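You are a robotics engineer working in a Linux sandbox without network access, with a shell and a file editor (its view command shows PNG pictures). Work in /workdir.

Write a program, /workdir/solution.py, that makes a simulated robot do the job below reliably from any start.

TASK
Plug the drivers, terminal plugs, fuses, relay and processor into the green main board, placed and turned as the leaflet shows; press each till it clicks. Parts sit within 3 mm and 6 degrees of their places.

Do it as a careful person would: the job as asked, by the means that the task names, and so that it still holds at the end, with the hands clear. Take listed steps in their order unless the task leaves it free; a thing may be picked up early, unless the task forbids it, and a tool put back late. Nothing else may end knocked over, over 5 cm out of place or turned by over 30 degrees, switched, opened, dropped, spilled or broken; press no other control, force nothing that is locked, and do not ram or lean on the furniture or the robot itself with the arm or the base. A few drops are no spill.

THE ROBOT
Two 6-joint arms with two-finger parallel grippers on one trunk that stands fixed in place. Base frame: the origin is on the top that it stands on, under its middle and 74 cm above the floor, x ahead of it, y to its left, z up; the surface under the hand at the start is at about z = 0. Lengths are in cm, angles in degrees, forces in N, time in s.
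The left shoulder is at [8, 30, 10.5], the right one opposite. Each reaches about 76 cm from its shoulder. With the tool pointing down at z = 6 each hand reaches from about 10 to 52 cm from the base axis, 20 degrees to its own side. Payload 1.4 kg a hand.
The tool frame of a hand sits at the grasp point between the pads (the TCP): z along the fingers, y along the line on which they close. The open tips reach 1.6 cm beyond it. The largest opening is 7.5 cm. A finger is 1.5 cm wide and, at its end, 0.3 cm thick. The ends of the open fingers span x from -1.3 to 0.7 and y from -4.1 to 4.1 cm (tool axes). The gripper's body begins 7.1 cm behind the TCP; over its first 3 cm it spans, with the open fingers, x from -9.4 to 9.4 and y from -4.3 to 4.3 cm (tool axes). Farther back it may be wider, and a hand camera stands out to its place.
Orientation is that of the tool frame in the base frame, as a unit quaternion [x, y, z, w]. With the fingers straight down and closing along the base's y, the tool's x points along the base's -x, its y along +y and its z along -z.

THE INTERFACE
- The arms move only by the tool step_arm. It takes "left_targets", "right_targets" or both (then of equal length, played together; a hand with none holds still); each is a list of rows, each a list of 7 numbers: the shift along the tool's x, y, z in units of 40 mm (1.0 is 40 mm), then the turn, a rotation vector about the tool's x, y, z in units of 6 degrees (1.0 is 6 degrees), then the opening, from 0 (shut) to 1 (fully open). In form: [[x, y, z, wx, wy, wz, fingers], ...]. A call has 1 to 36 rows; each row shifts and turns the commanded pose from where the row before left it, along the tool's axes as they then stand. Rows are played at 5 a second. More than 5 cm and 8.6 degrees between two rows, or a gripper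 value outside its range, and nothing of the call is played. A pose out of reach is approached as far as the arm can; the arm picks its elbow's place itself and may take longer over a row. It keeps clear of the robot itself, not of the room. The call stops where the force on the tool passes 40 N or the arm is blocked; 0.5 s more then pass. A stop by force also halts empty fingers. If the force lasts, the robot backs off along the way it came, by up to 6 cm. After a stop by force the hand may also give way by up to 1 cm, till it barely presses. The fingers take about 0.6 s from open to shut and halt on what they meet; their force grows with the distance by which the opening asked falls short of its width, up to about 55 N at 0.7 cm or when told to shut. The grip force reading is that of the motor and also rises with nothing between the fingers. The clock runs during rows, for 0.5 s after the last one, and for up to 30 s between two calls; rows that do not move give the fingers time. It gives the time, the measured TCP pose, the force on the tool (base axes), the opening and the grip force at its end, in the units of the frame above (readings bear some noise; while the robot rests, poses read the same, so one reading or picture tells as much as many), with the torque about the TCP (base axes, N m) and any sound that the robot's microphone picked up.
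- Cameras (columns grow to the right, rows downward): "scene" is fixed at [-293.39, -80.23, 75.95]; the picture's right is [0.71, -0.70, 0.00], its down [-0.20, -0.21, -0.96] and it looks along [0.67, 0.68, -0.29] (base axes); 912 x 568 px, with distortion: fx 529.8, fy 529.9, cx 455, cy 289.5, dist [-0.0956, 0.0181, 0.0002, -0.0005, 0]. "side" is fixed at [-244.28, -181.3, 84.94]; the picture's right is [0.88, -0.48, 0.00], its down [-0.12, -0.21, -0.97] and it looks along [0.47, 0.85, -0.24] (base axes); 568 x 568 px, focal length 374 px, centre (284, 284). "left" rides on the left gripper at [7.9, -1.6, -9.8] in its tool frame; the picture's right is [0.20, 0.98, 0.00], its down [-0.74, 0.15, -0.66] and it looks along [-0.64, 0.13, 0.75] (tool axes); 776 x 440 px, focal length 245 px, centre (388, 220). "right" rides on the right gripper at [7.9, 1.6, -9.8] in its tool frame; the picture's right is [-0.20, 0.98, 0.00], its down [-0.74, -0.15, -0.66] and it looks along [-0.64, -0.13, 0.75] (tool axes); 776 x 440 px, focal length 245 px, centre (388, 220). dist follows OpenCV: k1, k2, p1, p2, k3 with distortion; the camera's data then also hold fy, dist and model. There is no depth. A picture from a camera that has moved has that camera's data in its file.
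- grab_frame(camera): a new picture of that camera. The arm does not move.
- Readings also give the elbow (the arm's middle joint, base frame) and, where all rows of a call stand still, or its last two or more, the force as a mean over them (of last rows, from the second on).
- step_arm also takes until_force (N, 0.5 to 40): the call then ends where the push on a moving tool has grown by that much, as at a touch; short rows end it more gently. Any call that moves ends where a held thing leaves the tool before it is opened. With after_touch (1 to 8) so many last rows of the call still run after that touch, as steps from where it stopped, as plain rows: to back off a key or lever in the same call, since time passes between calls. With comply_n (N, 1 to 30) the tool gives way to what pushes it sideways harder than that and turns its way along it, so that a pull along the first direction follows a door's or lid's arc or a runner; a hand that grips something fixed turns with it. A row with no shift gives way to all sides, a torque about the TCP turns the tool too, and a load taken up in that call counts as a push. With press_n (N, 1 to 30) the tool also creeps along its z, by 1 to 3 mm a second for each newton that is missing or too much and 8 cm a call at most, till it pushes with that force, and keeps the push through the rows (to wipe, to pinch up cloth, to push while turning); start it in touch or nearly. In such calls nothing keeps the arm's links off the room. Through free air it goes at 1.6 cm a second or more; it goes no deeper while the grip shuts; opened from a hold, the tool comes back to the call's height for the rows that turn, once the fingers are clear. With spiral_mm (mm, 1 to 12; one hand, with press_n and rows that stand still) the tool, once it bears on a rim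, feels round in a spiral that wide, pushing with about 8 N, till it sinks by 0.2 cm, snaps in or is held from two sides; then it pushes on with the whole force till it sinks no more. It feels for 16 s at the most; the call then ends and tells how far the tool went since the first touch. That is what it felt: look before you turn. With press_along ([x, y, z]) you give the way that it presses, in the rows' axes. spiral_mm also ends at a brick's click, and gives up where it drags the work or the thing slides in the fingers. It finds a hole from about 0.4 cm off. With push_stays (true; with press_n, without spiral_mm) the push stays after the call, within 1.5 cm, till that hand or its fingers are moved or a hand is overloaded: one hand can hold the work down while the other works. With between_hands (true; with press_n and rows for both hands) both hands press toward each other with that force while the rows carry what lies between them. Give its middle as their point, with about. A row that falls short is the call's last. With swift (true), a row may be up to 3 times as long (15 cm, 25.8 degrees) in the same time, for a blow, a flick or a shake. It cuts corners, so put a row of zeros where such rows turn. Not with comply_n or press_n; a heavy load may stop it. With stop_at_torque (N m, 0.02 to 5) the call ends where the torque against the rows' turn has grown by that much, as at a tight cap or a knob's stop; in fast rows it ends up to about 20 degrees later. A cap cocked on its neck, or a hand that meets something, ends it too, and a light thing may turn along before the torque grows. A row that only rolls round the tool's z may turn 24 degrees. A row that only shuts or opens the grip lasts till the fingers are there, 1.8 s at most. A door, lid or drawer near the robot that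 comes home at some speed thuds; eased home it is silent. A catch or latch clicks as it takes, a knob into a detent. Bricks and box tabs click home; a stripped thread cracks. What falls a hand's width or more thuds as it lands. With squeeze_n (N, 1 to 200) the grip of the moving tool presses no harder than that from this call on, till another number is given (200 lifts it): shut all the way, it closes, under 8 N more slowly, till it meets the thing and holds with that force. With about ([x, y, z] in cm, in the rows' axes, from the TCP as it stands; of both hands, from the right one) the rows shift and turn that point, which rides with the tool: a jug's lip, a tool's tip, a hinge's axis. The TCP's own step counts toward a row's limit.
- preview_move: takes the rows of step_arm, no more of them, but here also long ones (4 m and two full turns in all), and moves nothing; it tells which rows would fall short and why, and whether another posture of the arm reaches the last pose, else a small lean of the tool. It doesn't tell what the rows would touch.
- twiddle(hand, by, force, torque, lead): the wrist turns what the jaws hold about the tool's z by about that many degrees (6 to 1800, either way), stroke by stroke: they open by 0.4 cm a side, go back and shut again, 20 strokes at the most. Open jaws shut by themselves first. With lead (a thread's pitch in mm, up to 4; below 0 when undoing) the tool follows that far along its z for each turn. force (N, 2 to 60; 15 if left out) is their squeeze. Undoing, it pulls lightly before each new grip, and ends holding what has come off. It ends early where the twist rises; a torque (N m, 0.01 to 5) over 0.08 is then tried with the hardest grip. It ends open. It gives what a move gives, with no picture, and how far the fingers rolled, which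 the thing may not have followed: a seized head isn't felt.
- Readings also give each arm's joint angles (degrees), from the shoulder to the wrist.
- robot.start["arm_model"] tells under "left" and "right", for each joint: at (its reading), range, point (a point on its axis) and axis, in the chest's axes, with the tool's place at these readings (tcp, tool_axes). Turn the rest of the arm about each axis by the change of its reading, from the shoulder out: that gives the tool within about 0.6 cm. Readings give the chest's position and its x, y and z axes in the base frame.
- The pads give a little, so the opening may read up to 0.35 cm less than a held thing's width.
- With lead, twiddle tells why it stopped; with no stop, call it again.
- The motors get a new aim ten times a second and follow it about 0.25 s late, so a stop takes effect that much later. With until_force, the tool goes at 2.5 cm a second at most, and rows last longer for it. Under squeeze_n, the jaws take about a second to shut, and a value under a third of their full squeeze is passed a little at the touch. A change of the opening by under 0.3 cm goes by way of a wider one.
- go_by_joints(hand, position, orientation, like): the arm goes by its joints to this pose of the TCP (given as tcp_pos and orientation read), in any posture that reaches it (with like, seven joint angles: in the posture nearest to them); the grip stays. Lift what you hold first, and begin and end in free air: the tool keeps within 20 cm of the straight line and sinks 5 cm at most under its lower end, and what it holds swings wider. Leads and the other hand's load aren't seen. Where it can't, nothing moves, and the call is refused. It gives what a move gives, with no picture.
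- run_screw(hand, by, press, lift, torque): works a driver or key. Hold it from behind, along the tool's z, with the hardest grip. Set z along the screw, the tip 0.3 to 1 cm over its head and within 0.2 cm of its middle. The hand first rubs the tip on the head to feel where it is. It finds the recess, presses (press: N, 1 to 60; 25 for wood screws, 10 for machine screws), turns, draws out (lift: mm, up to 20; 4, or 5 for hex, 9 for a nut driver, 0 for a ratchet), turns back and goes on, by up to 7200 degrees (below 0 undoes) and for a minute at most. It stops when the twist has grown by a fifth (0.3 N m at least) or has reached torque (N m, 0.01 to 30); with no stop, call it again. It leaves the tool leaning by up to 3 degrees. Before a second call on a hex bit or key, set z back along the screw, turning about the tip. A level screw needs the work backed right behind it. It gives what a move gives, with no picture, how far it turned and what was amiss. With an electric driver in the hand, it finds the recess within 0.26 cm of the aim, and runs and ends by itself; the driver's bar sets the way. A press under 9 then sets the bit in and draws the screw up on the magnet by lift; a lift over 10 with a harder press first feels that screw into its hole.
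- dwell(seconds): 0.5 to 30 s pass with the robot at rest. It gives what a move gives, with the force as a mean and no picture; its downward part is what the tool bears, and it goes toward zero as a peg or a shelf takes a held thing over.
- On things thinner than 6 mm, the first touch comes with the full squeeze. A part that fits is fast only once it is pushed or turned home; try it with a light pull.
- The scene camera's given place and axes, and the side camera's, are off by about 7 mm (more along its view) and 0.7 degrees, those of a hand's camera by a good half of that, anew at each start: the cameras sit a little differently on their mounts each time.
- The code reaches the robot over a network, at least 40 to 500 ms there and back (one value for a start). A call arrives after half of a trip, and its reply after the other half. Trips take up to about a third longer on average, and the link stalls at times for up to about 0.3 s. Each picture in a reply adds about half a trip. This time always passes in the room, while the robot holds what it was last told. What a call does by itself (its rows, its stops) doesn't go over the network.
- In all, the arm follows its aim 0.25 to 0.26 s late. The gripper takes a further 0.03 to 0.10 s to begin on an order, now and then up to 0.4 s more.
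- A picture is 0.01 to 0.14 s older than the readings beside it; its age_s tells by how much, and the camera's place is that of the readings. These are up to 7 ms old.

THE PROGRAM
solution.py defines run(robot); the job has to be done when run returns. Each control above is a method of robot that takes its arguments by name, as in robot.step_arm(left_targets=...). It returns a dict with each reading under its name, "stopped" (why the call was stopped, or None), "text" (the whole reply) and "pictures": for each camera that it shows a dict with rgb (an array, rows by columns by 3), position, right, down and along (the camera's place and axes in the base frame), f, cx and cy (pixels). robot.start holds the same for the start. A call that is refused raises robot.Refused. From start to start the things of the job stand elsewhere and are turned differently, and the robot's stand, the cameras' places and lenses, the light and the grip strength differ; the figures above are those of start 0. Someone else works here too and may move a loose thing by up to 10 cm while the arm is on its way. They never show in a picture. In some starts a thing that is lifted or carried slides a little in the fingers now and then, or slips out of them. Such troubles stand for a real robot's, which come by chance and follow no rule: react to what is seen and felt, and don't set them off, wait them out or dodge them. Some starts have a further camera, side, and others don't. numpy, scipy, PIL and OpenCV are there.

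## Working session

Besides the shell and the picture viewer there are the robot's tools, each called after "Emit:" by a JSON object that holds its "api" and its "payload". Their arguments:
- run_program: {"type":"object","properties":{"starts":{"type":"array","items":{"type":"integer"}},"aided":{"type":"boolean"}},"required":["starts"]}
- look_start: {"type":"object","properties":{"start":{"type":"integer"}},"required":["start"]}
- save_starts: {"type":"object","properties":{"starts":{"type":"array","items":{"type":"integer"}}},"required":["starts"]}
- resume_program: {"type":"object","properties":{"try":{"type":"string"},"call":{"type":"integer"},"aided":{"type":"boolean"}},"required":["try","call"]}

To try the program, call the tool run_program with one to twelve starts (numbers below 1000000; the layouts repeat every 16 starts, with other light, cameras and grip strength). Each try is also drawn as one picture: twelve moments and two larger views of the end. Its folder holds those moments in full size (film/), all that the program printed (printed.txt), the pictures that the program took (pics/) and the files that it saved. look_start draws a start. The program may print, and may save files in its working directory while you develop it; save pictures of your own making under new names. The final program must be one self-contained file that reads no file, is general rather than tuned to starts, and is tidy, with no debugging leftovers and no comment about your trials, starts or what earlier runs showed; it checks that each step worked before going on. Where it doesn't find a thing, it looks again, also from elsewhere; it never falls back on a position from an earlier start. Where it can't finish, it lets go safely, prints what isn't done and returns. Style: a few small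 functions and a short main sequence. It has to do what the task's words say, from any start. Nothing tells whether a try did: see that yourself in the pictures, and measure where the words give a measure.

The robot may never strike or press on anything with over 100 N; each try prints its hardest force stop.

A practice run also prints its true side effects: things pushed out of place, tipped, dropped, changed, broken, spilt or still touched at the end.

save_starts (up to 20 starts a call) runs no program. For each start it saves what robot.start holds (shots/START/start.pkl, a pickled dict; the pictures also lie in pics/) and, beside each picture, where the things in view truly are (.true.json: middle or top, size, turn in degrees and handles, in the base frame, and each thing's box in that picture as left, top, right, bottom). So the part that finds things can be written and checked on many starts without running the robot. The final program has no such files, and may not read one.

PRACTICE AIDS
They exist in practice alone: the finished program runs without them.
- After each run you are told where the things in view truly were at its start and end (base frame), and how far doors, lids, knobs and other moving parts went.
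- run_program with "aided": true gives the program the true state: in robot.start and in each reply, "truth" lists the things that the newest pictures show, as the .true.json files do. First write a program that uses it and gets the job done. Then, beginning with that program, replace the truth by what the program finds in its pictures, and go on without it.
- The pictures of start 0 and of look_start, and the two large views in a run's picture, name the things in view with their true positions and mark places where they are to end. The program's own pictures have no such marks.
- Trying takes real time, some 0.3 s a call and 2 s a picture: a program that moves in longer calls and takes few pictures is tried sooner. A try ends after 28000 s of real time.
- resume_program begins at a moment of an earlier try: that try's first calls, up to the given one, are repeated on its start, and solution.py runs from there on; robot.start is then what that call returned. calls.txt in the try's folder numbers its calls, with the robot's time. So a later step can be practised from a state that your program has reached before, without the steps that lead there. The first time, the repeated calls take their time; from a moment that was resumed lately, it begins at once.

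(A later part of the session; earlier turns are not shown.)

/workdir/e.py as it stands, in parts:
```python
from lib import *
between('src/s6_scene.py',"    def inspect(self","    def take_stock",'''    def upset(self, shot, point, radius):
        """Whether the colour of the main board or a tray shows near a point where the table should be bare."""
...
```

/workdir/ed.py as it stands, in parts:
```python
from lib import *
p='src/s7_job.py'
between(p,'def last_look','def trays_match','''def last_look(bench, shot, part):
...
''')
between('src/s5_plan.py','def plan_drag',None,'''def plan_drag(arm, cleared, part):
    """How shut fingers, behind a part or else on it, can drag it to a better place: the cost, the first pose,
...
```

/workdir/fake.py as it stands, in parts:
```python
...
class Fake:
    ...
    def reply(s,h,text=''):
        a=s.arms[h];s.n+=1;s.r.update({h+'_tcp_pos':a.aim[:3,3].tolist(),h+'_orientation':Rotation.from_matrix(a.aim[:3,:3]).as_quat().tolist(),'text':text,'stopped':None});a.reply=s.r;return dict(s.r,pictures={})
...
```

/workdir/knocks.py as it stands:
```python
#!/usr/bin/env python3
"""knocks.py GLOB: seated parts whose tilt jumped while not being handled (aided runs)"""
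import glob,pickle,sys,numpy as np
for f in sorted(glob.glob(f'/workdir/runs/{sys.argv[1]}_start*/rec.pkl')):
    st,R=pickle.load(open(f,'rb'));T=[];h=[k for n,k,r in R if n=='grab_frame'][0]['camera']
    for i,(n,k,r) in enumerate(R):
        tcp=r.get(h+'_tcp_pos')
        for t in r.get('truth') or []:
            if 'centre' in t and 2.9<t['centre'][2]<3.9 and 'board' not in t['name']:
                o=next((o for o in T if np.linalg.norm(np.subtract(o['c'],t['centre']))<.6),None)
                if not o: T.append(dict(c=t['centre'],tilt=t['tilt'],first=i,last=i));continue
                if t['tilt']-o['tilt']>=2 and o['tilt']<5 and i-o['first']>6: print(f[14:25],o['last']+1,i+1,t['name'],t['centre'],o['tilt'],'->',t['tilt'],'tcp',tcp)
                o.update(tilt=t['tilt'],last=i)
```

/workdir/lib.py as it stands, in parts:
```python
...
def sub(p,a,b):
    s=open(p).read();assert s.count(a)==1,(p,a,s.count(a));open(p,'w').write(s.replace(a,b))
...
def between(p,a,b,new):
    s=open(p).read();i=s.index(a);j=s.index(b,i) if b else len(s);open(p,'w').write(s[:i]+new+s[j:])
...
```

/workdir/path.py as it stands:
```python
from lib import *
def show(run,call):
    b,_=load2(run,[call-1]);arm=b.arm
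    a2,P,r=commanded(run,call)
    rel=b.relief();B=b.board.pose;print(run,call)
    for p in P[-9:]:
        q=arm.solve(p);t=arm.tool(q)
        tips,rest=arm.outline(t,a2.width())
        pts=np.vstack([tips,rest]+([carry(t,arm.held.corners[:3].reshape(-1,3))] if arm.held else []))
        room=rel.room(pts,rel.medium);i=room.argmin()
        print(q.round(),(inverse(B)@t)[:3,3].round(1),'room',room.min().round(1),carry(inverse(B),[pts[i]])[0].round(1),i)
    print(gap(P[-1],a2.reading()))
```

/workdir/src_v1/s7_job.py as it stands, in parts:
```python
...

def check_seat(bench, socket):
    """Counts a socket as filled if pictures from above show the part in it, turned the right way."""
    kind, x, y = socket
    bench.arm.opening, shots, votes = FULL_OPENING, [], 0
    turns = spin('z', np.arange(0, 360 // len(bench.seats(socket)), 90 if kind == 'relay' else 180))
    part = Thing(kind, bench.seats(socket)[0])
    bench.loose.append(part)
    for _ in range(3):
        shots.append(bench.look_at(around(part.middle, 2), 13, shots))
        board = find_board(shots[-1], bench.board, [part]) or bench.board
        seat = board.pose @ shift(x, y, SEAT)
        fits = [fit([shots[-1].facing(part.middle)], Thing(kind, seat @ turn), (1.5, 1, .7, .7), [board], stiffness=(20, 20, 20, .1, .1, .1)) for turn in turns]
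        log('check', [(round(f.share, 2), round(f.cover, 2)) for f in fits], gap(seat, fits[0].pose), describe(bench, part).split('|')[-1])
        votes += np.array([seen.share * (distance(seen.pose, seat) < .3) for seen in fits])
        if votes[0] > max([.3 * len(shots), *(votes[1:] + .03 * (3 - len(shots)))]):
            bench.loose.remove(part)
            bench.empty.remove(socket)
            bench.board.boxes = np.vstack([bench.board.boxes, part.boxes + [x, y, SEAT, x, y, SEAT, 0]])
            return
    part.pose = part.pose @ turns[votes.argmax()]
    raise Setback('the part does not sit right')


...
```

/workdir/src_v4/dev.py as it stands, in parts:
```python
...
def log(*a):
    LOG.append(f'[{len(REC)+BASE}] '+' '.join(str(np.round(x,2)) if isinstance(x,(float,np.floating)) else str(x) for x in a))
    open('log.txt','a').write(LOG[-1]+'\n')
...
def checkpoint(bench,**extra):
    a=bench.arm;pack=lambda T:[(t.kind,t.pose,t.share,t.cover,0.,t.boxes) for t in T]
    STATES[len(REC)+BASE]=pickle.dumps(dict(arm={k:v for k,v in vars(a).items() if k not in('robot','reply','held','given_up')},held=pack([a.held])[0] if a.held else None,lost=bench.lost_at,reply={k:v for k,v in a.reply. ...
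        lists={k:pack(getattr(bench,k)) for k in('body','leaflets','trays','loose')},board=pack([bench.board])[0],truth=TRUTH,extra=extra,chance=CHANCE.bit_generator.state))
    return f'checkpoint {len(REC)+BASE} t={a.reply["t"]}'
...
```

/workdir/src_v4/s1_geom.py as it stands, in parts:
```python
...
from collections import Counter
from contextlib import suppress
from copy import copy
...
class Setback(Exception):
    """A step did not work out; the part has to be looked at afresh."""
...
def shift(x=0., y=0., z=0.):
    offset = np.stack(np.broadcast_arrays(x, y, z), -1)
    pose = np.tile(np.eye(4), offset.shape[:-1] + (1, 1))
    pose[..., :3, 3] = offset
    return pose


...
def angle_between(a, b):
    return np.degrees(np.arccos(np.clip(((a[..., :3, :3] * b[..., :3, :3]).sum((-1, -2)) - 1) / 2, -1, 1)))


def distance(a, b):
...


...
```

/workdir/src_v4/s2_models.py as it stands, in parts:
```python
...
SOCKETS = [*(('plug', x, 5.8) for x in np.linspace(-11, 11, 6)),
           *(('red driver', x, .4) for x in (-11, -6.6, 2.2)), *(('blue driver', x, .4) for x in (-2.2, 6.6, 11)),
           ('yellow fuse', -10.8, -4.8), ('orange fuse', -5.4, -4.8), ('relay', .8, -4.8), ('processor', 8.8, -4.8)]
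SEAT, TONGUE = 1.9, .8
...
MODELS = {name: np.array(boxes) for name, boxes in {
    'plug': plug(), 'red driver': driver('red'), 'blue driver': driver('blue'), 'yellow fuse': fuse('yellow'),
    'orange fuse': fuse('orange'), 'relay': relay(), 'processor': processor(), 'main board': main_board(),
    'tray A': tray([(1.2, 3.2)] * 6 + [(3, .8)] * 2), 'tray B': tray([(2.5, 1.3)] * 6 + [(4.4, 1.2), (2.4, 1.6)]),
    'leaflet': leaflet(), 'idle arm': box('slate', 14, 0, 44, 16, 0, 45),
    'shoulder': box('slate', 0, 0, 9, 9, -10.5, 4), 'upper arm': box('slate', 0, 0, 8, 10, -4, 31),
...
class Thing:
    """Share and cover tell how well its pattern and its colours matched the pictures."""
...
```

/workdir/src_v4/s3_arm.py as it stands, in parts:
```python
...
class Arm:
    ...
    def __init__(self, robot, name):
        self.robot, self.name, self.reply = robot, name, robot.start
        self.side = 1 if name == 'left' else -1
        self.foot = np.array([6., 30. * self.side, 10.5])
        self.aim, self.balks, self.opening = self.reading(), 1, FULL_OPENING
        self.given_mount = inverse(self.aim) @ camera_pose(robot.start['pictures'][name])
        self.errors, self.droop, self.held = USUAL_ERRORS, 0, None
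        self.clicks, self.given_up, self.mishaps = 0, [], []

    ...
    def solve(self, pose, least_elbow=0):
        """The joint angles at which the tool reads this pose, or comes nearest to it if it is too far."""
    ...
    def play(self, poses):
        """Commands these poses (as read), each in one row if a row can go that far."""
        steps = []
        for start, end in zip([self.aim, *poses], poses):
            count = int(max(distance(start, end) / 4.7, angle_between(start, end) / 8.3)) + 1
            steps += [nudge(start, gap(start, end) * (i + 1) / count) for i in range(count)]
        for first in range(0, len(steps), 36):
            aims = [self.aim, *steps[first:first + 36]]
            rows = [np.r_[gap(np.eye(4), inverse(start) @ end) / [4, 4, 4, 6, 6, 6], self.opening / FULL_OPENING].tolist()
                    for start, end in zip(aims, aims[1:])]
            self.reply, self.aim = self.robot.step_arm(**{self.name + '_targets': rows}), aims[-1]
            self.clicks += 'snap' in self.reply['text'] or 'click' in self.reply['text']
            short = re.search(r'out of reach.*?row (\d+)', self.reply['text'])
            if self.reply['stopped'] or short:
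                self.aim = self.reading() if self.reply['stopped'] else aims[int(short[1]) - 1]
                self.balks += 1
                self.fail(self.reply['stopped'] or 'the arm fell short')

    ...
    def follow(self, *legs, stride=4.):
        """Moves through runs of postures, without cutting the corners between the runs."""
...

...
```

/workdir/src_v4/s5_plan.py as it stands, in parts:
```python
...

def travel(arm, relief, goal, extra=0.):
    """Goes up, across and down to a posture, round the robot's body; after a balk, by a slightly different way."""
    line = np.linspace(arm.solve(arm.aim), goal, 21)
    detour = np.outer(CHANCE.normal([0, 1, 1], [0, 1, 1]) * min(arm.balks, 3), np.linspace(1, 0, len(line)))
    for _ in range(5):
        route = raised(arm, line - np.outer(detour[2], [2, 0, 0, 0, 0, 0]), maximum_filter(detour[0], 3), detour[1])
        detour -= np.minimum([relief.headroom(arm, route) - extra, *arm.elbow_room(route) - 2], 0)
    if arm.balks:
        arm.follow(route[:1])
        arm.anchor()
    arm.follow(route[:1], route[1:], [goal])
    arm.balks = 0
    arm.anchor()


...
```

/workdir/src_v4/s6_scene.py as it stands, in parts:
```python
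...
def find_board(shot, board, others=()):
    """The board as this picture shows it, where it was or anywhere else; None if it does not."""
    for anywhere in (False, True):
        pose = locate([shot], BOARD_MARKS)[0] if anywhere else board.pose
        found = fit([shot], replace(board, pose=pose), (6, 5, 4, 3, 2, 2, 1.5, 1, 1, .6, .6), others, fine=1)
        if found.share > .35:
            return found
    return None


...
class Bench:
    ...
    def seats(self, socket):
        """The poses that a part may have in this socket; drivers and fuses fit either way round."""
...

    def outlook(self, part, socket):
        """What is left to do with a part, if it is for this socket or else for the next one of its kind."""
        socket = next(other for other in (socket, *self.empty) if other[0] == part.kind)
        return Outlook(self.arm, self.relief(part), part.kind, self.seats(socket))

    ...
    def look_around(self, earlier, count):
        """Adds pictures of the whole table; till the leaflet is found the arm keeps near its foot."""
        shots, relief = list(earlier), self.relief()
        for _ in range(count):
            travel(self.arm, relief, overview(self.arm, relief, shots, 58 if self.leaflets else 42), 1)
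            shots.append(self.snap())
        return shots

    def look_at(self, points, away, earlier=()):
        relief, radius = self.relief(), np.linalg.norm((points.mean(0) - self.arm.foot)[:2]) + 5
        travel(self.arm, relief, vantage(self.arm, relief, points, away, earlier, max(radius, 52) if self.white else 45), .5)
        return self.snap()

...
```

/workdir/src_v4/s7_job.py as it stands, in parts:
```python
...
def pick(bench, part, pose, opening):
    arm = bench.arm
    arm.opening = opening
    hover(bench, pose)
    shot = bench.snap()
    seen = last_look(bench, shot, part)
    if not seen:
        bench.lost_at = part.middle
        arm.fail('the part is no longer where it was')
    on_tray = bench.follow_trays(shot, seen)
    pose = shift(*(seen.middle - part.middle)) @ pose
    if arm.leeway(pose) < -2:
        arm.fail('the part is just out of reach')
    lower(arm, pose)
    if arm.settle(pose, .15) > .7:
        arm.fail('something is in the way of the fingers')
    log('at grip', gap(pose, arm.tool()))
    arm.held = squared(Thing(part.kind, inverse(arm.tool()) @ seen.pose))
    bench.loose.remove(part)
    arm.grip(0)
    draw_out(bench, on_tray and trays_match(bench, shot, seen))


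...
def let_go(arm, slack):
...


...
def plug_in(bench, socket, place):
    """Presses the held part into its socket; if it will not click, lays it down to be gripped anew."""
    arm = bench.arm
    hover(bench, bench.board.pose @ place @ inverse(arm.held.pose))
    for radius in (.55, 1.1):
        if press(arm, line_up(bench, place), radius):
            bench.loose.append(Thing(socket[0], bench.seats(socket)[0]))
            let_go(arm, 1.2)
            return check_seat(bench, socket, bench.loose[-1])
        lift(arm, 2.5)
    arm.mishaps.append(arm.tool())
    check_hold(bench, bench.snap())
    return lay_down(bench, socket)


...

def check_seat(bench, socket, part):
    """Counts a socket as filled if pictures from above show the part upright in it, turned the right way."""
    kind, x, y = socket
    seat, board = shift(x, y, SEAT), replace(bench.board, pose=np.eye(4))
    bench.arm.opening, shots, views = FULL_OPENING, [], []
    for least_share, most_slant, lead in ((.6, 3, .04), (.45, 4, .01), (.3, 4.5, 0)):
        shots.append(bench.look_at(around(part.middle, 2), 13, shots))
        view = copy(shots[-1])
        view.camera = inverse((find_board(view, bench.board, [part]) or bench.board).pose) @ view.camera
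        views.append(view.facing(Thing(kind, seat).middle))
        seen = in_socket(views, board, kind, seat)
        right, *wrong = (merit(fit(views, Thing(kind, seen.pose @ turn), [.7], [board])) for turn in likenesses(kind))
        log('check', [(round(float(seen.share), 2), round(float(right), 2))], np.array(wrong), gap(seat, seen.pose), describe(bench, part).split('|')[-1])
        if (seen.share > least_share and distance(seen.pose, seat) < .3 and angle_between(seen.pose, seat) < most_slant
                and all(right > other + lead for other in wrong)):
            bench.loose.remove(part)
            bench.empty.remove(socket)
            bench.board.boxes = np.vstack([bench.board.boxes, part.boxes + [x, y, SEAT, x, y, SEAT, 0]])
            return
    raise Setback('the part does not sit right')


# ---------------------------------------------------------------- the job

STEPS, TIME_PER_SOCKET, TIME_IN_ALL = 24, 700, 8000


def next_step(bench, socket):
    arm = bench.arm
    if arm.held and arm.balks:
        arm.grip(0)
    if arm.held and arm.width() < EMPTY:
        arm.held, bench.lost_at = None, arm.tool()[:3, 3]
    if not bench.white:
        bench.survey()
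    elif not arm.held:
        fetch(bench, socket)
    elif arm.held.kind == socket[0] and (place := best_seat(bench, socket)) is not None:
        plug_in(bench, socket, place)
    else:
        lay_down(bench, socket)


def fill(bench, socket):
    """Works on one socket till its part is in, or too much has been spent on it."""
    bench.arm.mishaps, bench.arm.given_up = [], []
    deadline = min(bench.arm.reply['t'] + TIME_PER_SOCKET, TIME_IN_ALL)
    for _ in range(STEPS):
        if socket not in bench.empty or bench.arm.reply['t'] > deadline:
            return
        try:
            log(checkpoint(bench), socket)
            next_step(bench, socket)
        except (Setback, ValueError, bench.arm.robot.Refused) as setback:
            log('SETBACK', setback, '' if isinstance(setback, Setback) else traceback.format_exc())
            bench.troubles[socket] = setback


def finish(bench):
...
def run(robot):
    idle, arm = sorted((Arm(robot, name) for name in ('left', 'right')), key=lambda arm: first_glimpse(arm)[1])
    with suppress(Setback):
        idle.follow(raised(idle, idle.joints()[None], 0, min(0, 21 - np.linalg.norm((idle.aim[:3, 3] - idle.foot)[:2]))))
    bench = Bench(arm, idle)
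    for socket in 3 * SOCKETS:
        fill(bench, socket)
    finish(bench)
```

```bash
cd /workdir && export OMP_NUM_THREADS=1
cat > /tmp/a.py <<'E'
from lib import *
sub('src/s5_plan.py','''    """Goes up, across and down to a posture, round the robot's body; after a balk, by a slightly different way."""
    line = np.linspace(arm.solve(arm.aim), goal, 21)
''','''    """Goes up, across and down to a posture, round the robot's body; after a balk, by a slightly different way.
    The hand sags while it is drawn in, since the shoulder trails, so it then goes higher."""
    line = np.linspace(arm.solve(arm.aim), goal, 21)
    sag = 1 + np.clip((line[0, 1] - goal[1]) / 6, 0, 5)
''')
sub('src/s5_plan.py','def travel(arm, relief, goal, extra=0.):','def travel(arm, relief, goal):')
sub('src/s5_plan.py','route) - extra,','route) - sag,')
sub('src/s5_plan.py','arm.follow(route[:1], route[1:], [goal])','arm.follow(route[:1], route[1:], route[-1:], [goal])')
sub('src/s6_scene.py',"58 if self.leaflets else 42), 1)","58 if self.leaflets else 42))")
sub('src/s6_scene.py',"if self.white else 45), .5)","if self.white else 45))")
sub('src/s6_scene.py','''    """The board as this picture shows it, where it was or anywhere else; None if it does not."""''',
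'''    """The board as this picture shows it, where it was or anywhere else; None if it does not. Close up, beside
    a part, a poor match will do if it is just where the board was."""''')
sub('src/s6_scene.py','''        if found.share > .35:
''','''        expected = others and distance(found.pose, board.pose) < .7 and angle_between(found.pose, board.pose) < 1.8
        if found.share > (.12 if expected else .35):
''')
sub('src/s6_scene.py','''    def outlook(self''','''    def assembly(self, without=None):
        """The boxes of the board and of the parts plugged into it."""
        filled = [socket for socket in SOCKETS if socket not in (*self.empty, without)]
        return np.vstack([MODELS['main board'], *(MODELS[kind] + [x, y, SEAT, x, y, SEAT, 0] for kind, x, y in filled)])

    def mark(self, socket, filled):
        self.empty = [other for other in SOCKETS if (not filled if other == socket else other in self.empty)]
        self.board.boxes = self.assembly()

    def outlook(self''')
sub('src/s7_job.py','''            bench.loose.append(Thing(socket[0], bench.seats(socket)[0]))
            let_go(arm, 1.2)
            return check_seat(bench, socket, bench.loose[-1])
''','''            bench.mark(socket, True)
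            let_go(arm, 1.2)
            return check_seat(bench, socket)
''')
between('src/s7_job.py','def check_seat','    bench.arm.opening, shots','''def check_seat(bench, socket):
    """Counts a socket as empty again unless pictures from above show its part upright in it, turned the right way."""
    kind, x, y = socket
    seat, part = shift(x, y, SEAT), Thing(kind, bench.seats(socket)[0])
    board = Thing('main board', np.eye(4), boxes=bench.assembly(socket))
''')
sub('src/s7_job.py','find_board(view, bench.board, [part]) or','find_board(view, replace(board, pose=bench.board.pose), [part]) or')
between('src/s7_job.py','            bench.loose.remove(part)\n            bench.empty.remove','\n\n# ---------------------------------------------------------------- the job','''            return
    bench.mark(socket, False)
    bench.loose.append(part)
    raise Setback('the part does not sit right')
''')
sub('src/s7_job.py','''def next_step(''','''@contextmanager
def attempt(bench, socket):
    """Notes what goes wrong in a step, so that the job can go on."""
    try:
        yield
    except (Setback, ValueError, bench.arm.robot.Refused) as setback:
        log('SETBACK', setback, '' if isinstance(setback, Setback) else traceback.format_exc())
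        bench.troubles[socket] = setback


def review(bench):
    """Looks once more at all parts that went in, in case one has been knocked since."""
    bench.arm.popped = False
    log('review')
    for socket in SOCKETS:
        if socket not in bench.empty and not bench.arm.held:
            with attempt(bench, socket):
                check_seat(bench, socket)


def next_step(''')
sub('src/s7_job.py','''    elif not arm.held:
        fetch''','''    elif not arm.held and arm.popped:
        review(bench)
    elif not arm.held:
        fetch''')
sub('src/s7_job.py','''        try:
            log(checkpoint(bench), socket)
            next_step(bench, socket)
        except (Setback, ValueError, bench.arm.robot.Refused) as setback:
            log('SETBACK', setback, '' if isinstance(setback, Setback) else traceback.format_exc())
            bench.troubles[socket] = setback
''','''        with attempt(bench, socket):
            log(checkpoint(bench), socket)
            next_step(bench, socket)
''')
sub('src/s7_job.py','''    for socket in 3 * SOCKETS:
        fill(bench, socket)
''','''    for _ in range(ROUNDS):
        for socket in SOCKETS:
            fill(bench, socket)
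        review(bench)
        if not bench.empty:
            break
''')
sub('src/s7_job.py','STEPS, TIME_PER_SOCKET, TIME_IN_ALL = 24,','ROUNDS, STEPS, TIME_PER_SOCKET, TIME_IN_ALL = 3, 24,')
sub('src/s3_arm.py','self.clicks, self.given_up, self.mishaps = 0, [], []','self.clicks, self.popped, self.given_up, self.mishaps = 0, False, [], []')
sub('src/s3_arm.py','''            short = re''','''            self.popped |= 'pop' in self.reply['text']
            short = re''')
E
python3 - < /tmp/a.py; grep -n "contextlib" src/*.py; sed -i 's/from contextlib import suppress/from contextlib import contextmanager, suppress/' src/s1*.py; sed -n '/^class Thing/,/^def /p' src/s2*.py; grep -n "^SOCKETS" -A4 src/s2*.py; sed -n '/^def checkpoint/,/^BASE=gl/p' src/dev.py; ./lg.py 037_20 354 466 '+press|sight|hold|grip.*tilt|SAYS|seat' | cut -c1-150
```

```text
src/s1_geom.py:9:from contextlib import suppress
class Thing:
    """Share and cover tell how well its pattern and its colours matched the pictures."""
    kind: str
    pose: np.ndarray
    share: float = 0.
    cover: float = 0.
    slips: np.ndarray = 0.
    boxes: np.ndarray = None

    def __post_init__(self):
        self.boxes = MODELS[self.kind] if self.boxes is None else self.boxes

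    @property
    def size(self):
        return self.boxes[:, 3:6].max(0) - self.boxes[:, :3].min(0, initial=0)

    @property
    def middle(self):
        return carry(self.pose, [(0, 0, self.size[2] / 2)])[0]

    @property
    def corners(self):
        return carry(self.pose, corners(self.boxes))


def body_middle(kind):
64:SOCKETS = [*(('plug', x, 5.8) for x in np.linspace(-11, 11, 6)),
65-           *(('red driver', x, .4) for x in (-11, -6.6, 2.2)), *(('blue driver', x, .4) for x in (-2.2, 6.6, 11)),
66-           ('yellow fuse', -10.8, -4.8), ('orange fuse', -5.4, -4.8), ('relay', .8, -4.8), ('processor', 8.8, -4.8)]
67-SEAT, TONGUE = 1.9, .8
68-
def checkpoint(bench,**extra):
    a=bench.arm;pack=lambda T:[(t.kind,t.pose,t.share,t.cover,0.,t.boxes) for t in T]
    STATES[len(REC)+BASE]=pickle.dumps(dict(arm={k:v for k,v in vars(a).items() if k not in('robot','reply','held','given_up')},held=pack([a.held])[0] if a.held else None,lost=bench.lost_at,reply={k:v for k,v in a.reply.items() if k!='pictures'},white=bench.white,empty=bench.empty,
        lists={k:pack(getattr(bench,k)) for k in('body','leaflets','trays','loose')},board=pack([bench.board])[0],truth=TRUTH,extra=extra,chance=CHANCE.bit_generator.state))
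    return f'checkpoint {len(REC)+BASE} t={a.reply["t"]}'
def restore(robot,blob):
    d=pickle.loads(blob);a=Arm.__new__(Arm);vars(a).update(d['arm']);a.robot=robot;a.reply=d['reply'];b=Bench.__new__(Bench);b.arm=a;b.white=d['white'];b.empty=d['empty'];b.board=Thing(*d['board'])
    for k,v in d['lists'].items(): setattr(b,k,[Thing(*t[:4]) for t in v])
    a.held=Thing(*d['held'][:4]) if d.get('held') else None;b.lost_at=d.get('lost');vars(a).setdefault('clicks',0);vars(a).setdefault('mishaps',[]);vars(a).setdefault('given_up',[]);a.given_up=[];vars(a).setdefault('droop',0);vars(a).setdefault('balks',1)
    TRUTH.update(d['truth']);lookouts(a);CHANCE.bit_generator.state=d['chance'];return b,d['extra']
BASE=globals().get('BASE',0)
354 grip 10 5.4 [3 -39 0 0 0 0 1.1] tilt 22 [65 28 92 65 70 -44]
358 grip 10 5.4 [3 -39 0 0 0 0 1.1] tilt 19 [67 27 92 65 74 -44]
367 hold [-.02 -.12 -.01] moved .12 share .76 width 2.03 tilt 36/37 dyaw 0
seat [322 5.31] True [-26 9 115 39 57 -70]
369 hold [.04 .01 -.01] moved .02 share .65 width 2.03 tilt 0/2 dyaw 1
sight [-.37 -.13 3.32 -.38 .38 -.05] .54 d [.12 .18 -.06] tilt 1/2 dyaw 1
372 hold [.01 -.01 -.02] moved .01 share .46 width 2.03 tilt 1/1 dyaw 1
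sight [.02 -.1 1.32 0 .08 -.03] .52 d [.1 .12 -.06] tilt 0/1 dyaw 1
374 press 5 [1.4, -2.3, 9.3] [.02 -.06 .57 .02 -.2 -.37]
375 press 10 [1.3, -.7, 12] [-.08 -.18 .44 -.23 -.17 -.47]
376 press 15 [-.2, .4, 17] [-.12 -.18 .35 -.31 -.09 -.36]
377 press 20 [-.2, -2.7, 21] [-.39 .01 .09 -.03 .71 -.32]
380 hold [.02 .16 -.11] moved .16 share .28 width 2.03 tilt 1/1 dyaw 1
hold slid [.37 .2 -.6] .48 -.01
sight [-.08 -.69 2.88 .22 -1.28 -.31] .52 d [-.51 -.11 .21] tilt 1/1 dyaw 1
382 hold [0 -.12 0] moved .12 share .26 width 2.03 tilt 0/2 dyaw 1
hold slid [-.02 -.13 .1] .37 .01
sight [-.01 -.03 1.28 -.19 .16 .07] .52 d [-.47 -.21 .21] tilt 0/2 dyaw 0
385 press 5 [-4.0, 2.5, 6.8] [-.02 .12 .78 .9 -.59 -.41]
386 press 10 [-1.4, -.6, 12] [-.05 .12 .68 .8 -.64 -.44]
387 press 15 [-1.9, -.5, 18] [-.08 .11 .58 .86 -.5 -.39]
388 press 20 [-2.6, -1.2, 22] [-.18 .18 .44 .88 -.2 -.47]
391 hold [.02 -.05 0] moved .06 share .58 width 2.02 tilt 2/1 dyaw -0
394 hold [-.03 -.14 .07] moved .13 share .63 width 2.02 tilt 53/54 dyaw -0
400 grip 1.66 1.1 [1 27 0 0 .15 0 1.1] tilt 25 [4 32 83 60 67 -88]
404 grip 1.47 .8 [1 12 0 0 .3 0 1.1] tilt 6.02 [5 29 90 54 89 94]
411 hold [0 -.1 -0] moved .1 share .55 width 2.02 tilt 8/3 dyaw -0
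seat [2.18 .68] True [-26 13 111 50 82 105]
413 hold [.13 .17 .11] moved .24 share .24 width 2.01 tilt 1/7 dyaw -1
hold slid [.44 .15 .26] .26 .03
sight [.05 -.16 3.16 -.64 .74 .34] .49 d [.01 -.05 -.01] tilt 1/7 dyaw -1
417 hold [.02 .18 .01] moved .18 share .25 width 2.01 tilt 1/7 dyaw -0
hold slid [.44 .15 .25] .3 .06
sight [.02 0 1.3 .12 -.06 -.2] .48 d [-.02 -.01 .02] tilt 0/7 dyaw -0
419 press 5 [.8, -2.2, 7.9] [-.11 -.16 .31 -.34 .2 .27]
420 press 10 [1.1, -1.0, 10] [-.14 -.04 .14 -.34 .23 .23]
421 press 15 [-3.1, 2.0, 11] [-.29 -.04 -.13 -.41 .96 .12]
422 press 20 [-1.1, .0, 19] [-.37 -.14 -.23 -.39 .96 -.09]
425 hold [.02 .18 -0] moved .17 share .22 width 2.01 tilt 1/7 dyaw -0
hold slid [.43 .15 .27] .28 .05
sight [.09 -.14 2.36 -.27 -.45 -.01] .49 d [.02 -.05 -.01] tilt 1/7 dyaw -0
427 hold [.05 .18 .03] moved .18 share .25 width 2.01 tilt 1/7 dyaw -0
hold slid [.49 .16 .2] .31 .05
sight [.01 -.19 1.29 -.03 .04 -.02] .49 d [-.06 -.04 .02] tilt 0/7 dyaw -0
430 press 5 [1.2, -.6, 7.1] [-.11 -.13 .28 .42 -.08 -.02]
431 press 10 [.2, -1.6, 11] [-.17 -.16 .11 .02 .26 -.06]
432 press 15 [-1.8, -1.4, 14] [-.26 -.09 -.13 -.12 .58 -.05]
433 press 20 [.5, -.2, 20] [-.34 -.11 -.25 -.14 .96 -.29]
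436 hold [.02 .17 0] moved .17 share .22 width 2.01 tilt 1/7 dyaw -0
hold slid [.42 .15 .28] .28 .06
438 hold [.11 0 .1] moved .15 share .7 width 1.99 tilt 53/46 dyaw -1
442 grip 4.34 1.64 [1 18 0 0 .15 0 1.1] tilt 34 [14 15 113 19 109 22]
446 grip 4.34 1.64 [1 18 0 0 .15 0 1.1] tilt 34 [14 14 114 18 108 21]
453 hold [-.04 -.12 -.06] moved .14 share .84 width 2.02 tilt 51/51 dyaw -1
seat [1.8 10] True [-3 36 78 75 105 -50]
455 hold [-.05 .17 -.05] moved .19 share .41 width 2.02 tilt 1/1 dyaw -1
hold slid [.05 0 -.03] .83 .02
sight [-.04 .16 3.54 .45 .36 .15] .57 d [-.06 .03 -.04] tilt 1/1 dyaw -1
457 hold [-.09 .18 -.07] moved .21 share .32 width 2.01 tilt 0/1 dyaw -1
hold slid [.04 .01 -.05] .71 .03
sight [.01 -.15 1.32 .1 -.16 -.44] .53 d [-.04 0 .05] tilt 0/1 dyaw -0
459 press 5 [4.1, .4, 7.9] [.15 .12 .31 .29 -.33 .18]
460 press 10 [-1.8, .1, 9.9] [.13 .09 .15 .36 -.57 -.06]
461 SAYS heard: snap
press 15 [2.3, .7, 15] [.19 .06 -.28 .64 -.33 -.02]
462 press 20 [.9, .0, 18] [.23 .2 -.38 .63 -.32 -.02]
```

```bash
cd /workdir && export OMP_NUM_THREADS=1; python3 - <<'E'
from lib import *
sub('src/s6_scene.py','(socket, *self.empty) if','(socket, *self.empty, *SOCKETS) if')
sub('src/dev.py',"vars(a).setdefault('clicks',0);","vars(a).setdefault('clicks',0);vars(a).setdefault('popped',False);b.troubles={};")
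E
./build.py final && python3 unused.py; ./build.py && timeout 575 python3 fake.py 036_4 | tail -5; ./lg.py 000_0 '+check|SETB|review' | tail -22 | cut -c1-120
```

```text
1712 lines
unused def run
undefined {'setback'}
1806 lines
16 of 16 parts are plugged in.
real 340 s, cpu 324 s
319 check [(.86, 1.03)] [] [0 0 0 -.03 -.06 .04] blue driver at [40 -38 3.12] r 35 up [0 0 1] yaw -44 sh .00 cv .00
375 check [(.86, 1.36)] [] [-.01 -.01 0 -.15 .17 .12] yellow fuse at [21 -27 3.34] r 15 up [0 0 1] yaw -44 sh .00 cv .00
414 check [(.75, 1.09)] [] [0 0 0 -.12 -.09 -.1] orange fuse at [24 -30 3.34] r 19 up [0 0 1] yaw -44 sh .00 cv .00
470 check [(.99, 1.21)] [.17 .8 .17] [0 0 0 0 .07 -.08] relay at [29 -35 3.51] r 24 up [0 0 1] yaw -44 sh .00 cv .00
492 check [(.95, 1.8)] [1.6] [0 .01 0 .44 -.11 -.08] processor at [35 -40 2.92] r 31 up [0 0 1] yaw -44 sh .00 cv .00
review
494 check [(.96, 1.18)] [.47] [0 -.01 0 -.22 .03 .09] plug at [28 -19 3.19] r 25 up [0 0 1] yaw -44 sh .00 cv .00
496 check [(.97, 1.24)] [.52] [0 .01 0 .32 .01 -.14] plug at [31 -22 3.19] r 27 up [0 0 1] yaw -44 sh .00 cv .00
498 check [(.93, 1.11)] [.34] [.01 0 .01 .14 -.03 -.02] plug at [34 -25 3.19] r 29 up [0 0 1] yaw -44 sh .00 cv .00
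500 check [(.96, 1.14)] [.37] [0 .01 0 .19 -.11 -.27] plug at [37 -28 3.19] r 32 up [0 0 1] yaw -44 sh .00 cv .00
502 check [(.97, 1.21)] [.47] [0 .01 0 .14 .15 .09] plug at [40 -31 3.19] r 35 up [0 0 1] yaw -44 sh .00 cv .00
504 check [(.97, 1.27)] [.56] [.01 .01 -.01 .12 0 .11] plug at [44 -34 3.19] r 38 up [0 0 1] yaw -44 sh .00 cv .00
506 check [(.84, .87)] [] [.03 -.02 .03 -.73 -1 -.36] red driver at [24 -23 3.12] r 20 up [0 0 1] yaw -44 sh .00 cv .00
508 check [(.97, 1.0)] [] [0 -.01 -.01 -.25 .07 -.03] red driver at [27 -26 3.12] r 22 up [0 0 1] yaw -44 sh .00 cv .00
510 check [(.9, 1.09)] [] [0 0 0 -.03 -.04 -.11] red driver at [34 -32 3.12] r 28 up [0 0 1] yaw -44 sh .00 cv .00
512 check [(.88, 1.07)] [] [0 .01 0 .15 .01 -.05] blue driver at [30 -29 3.12] r 25 up [0 0 1] yaw -44 sh .00 cv .00
514 check [(.9, 1.03)] [] [-.02 -.01 .04 -.22 -.02 -.14] blue driver at [37 -35 3.12] r 32 up [0 0 1] yaw -44 sh .00 cv 
516 check [(.97, 1.27)] [] [.01 0 -.01 .09 .02 0] blue driver at [40 -38 3.12] r 35 up [0 0 1] yaw -44 sh .00 cv .00
518 check [(.89, 1.73)] [] [-.02 -.03 -.03 -.84 .38 .46] yellow fuse at [21 -27 3.34] r 15 up [0 0 1] yaw -44 sh .00 cv 
520 check [(.88, 1.73)] [] [.02 -.07 -.03 -2.27 -.22 -.3] orange fuse at [24 -30 3.34] r 19 up [0 0 1] yaw -44 sh .00 cv
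522 check [(.98, 1.35)] [.23 .9 .23] [-.01 -.01 0 -.09 .14 .06] relay at [29 -35 3.51] r 24 up [0 0 1] yaw -44 sh .00 cv
524 check [(.99, 1.8)] [1.6] [.02 0 -.02 .19 -.12 .05] processor at [35 -40 2.92] r 31 up [0 0 1] yaw -44 sh .00 cv .00
```

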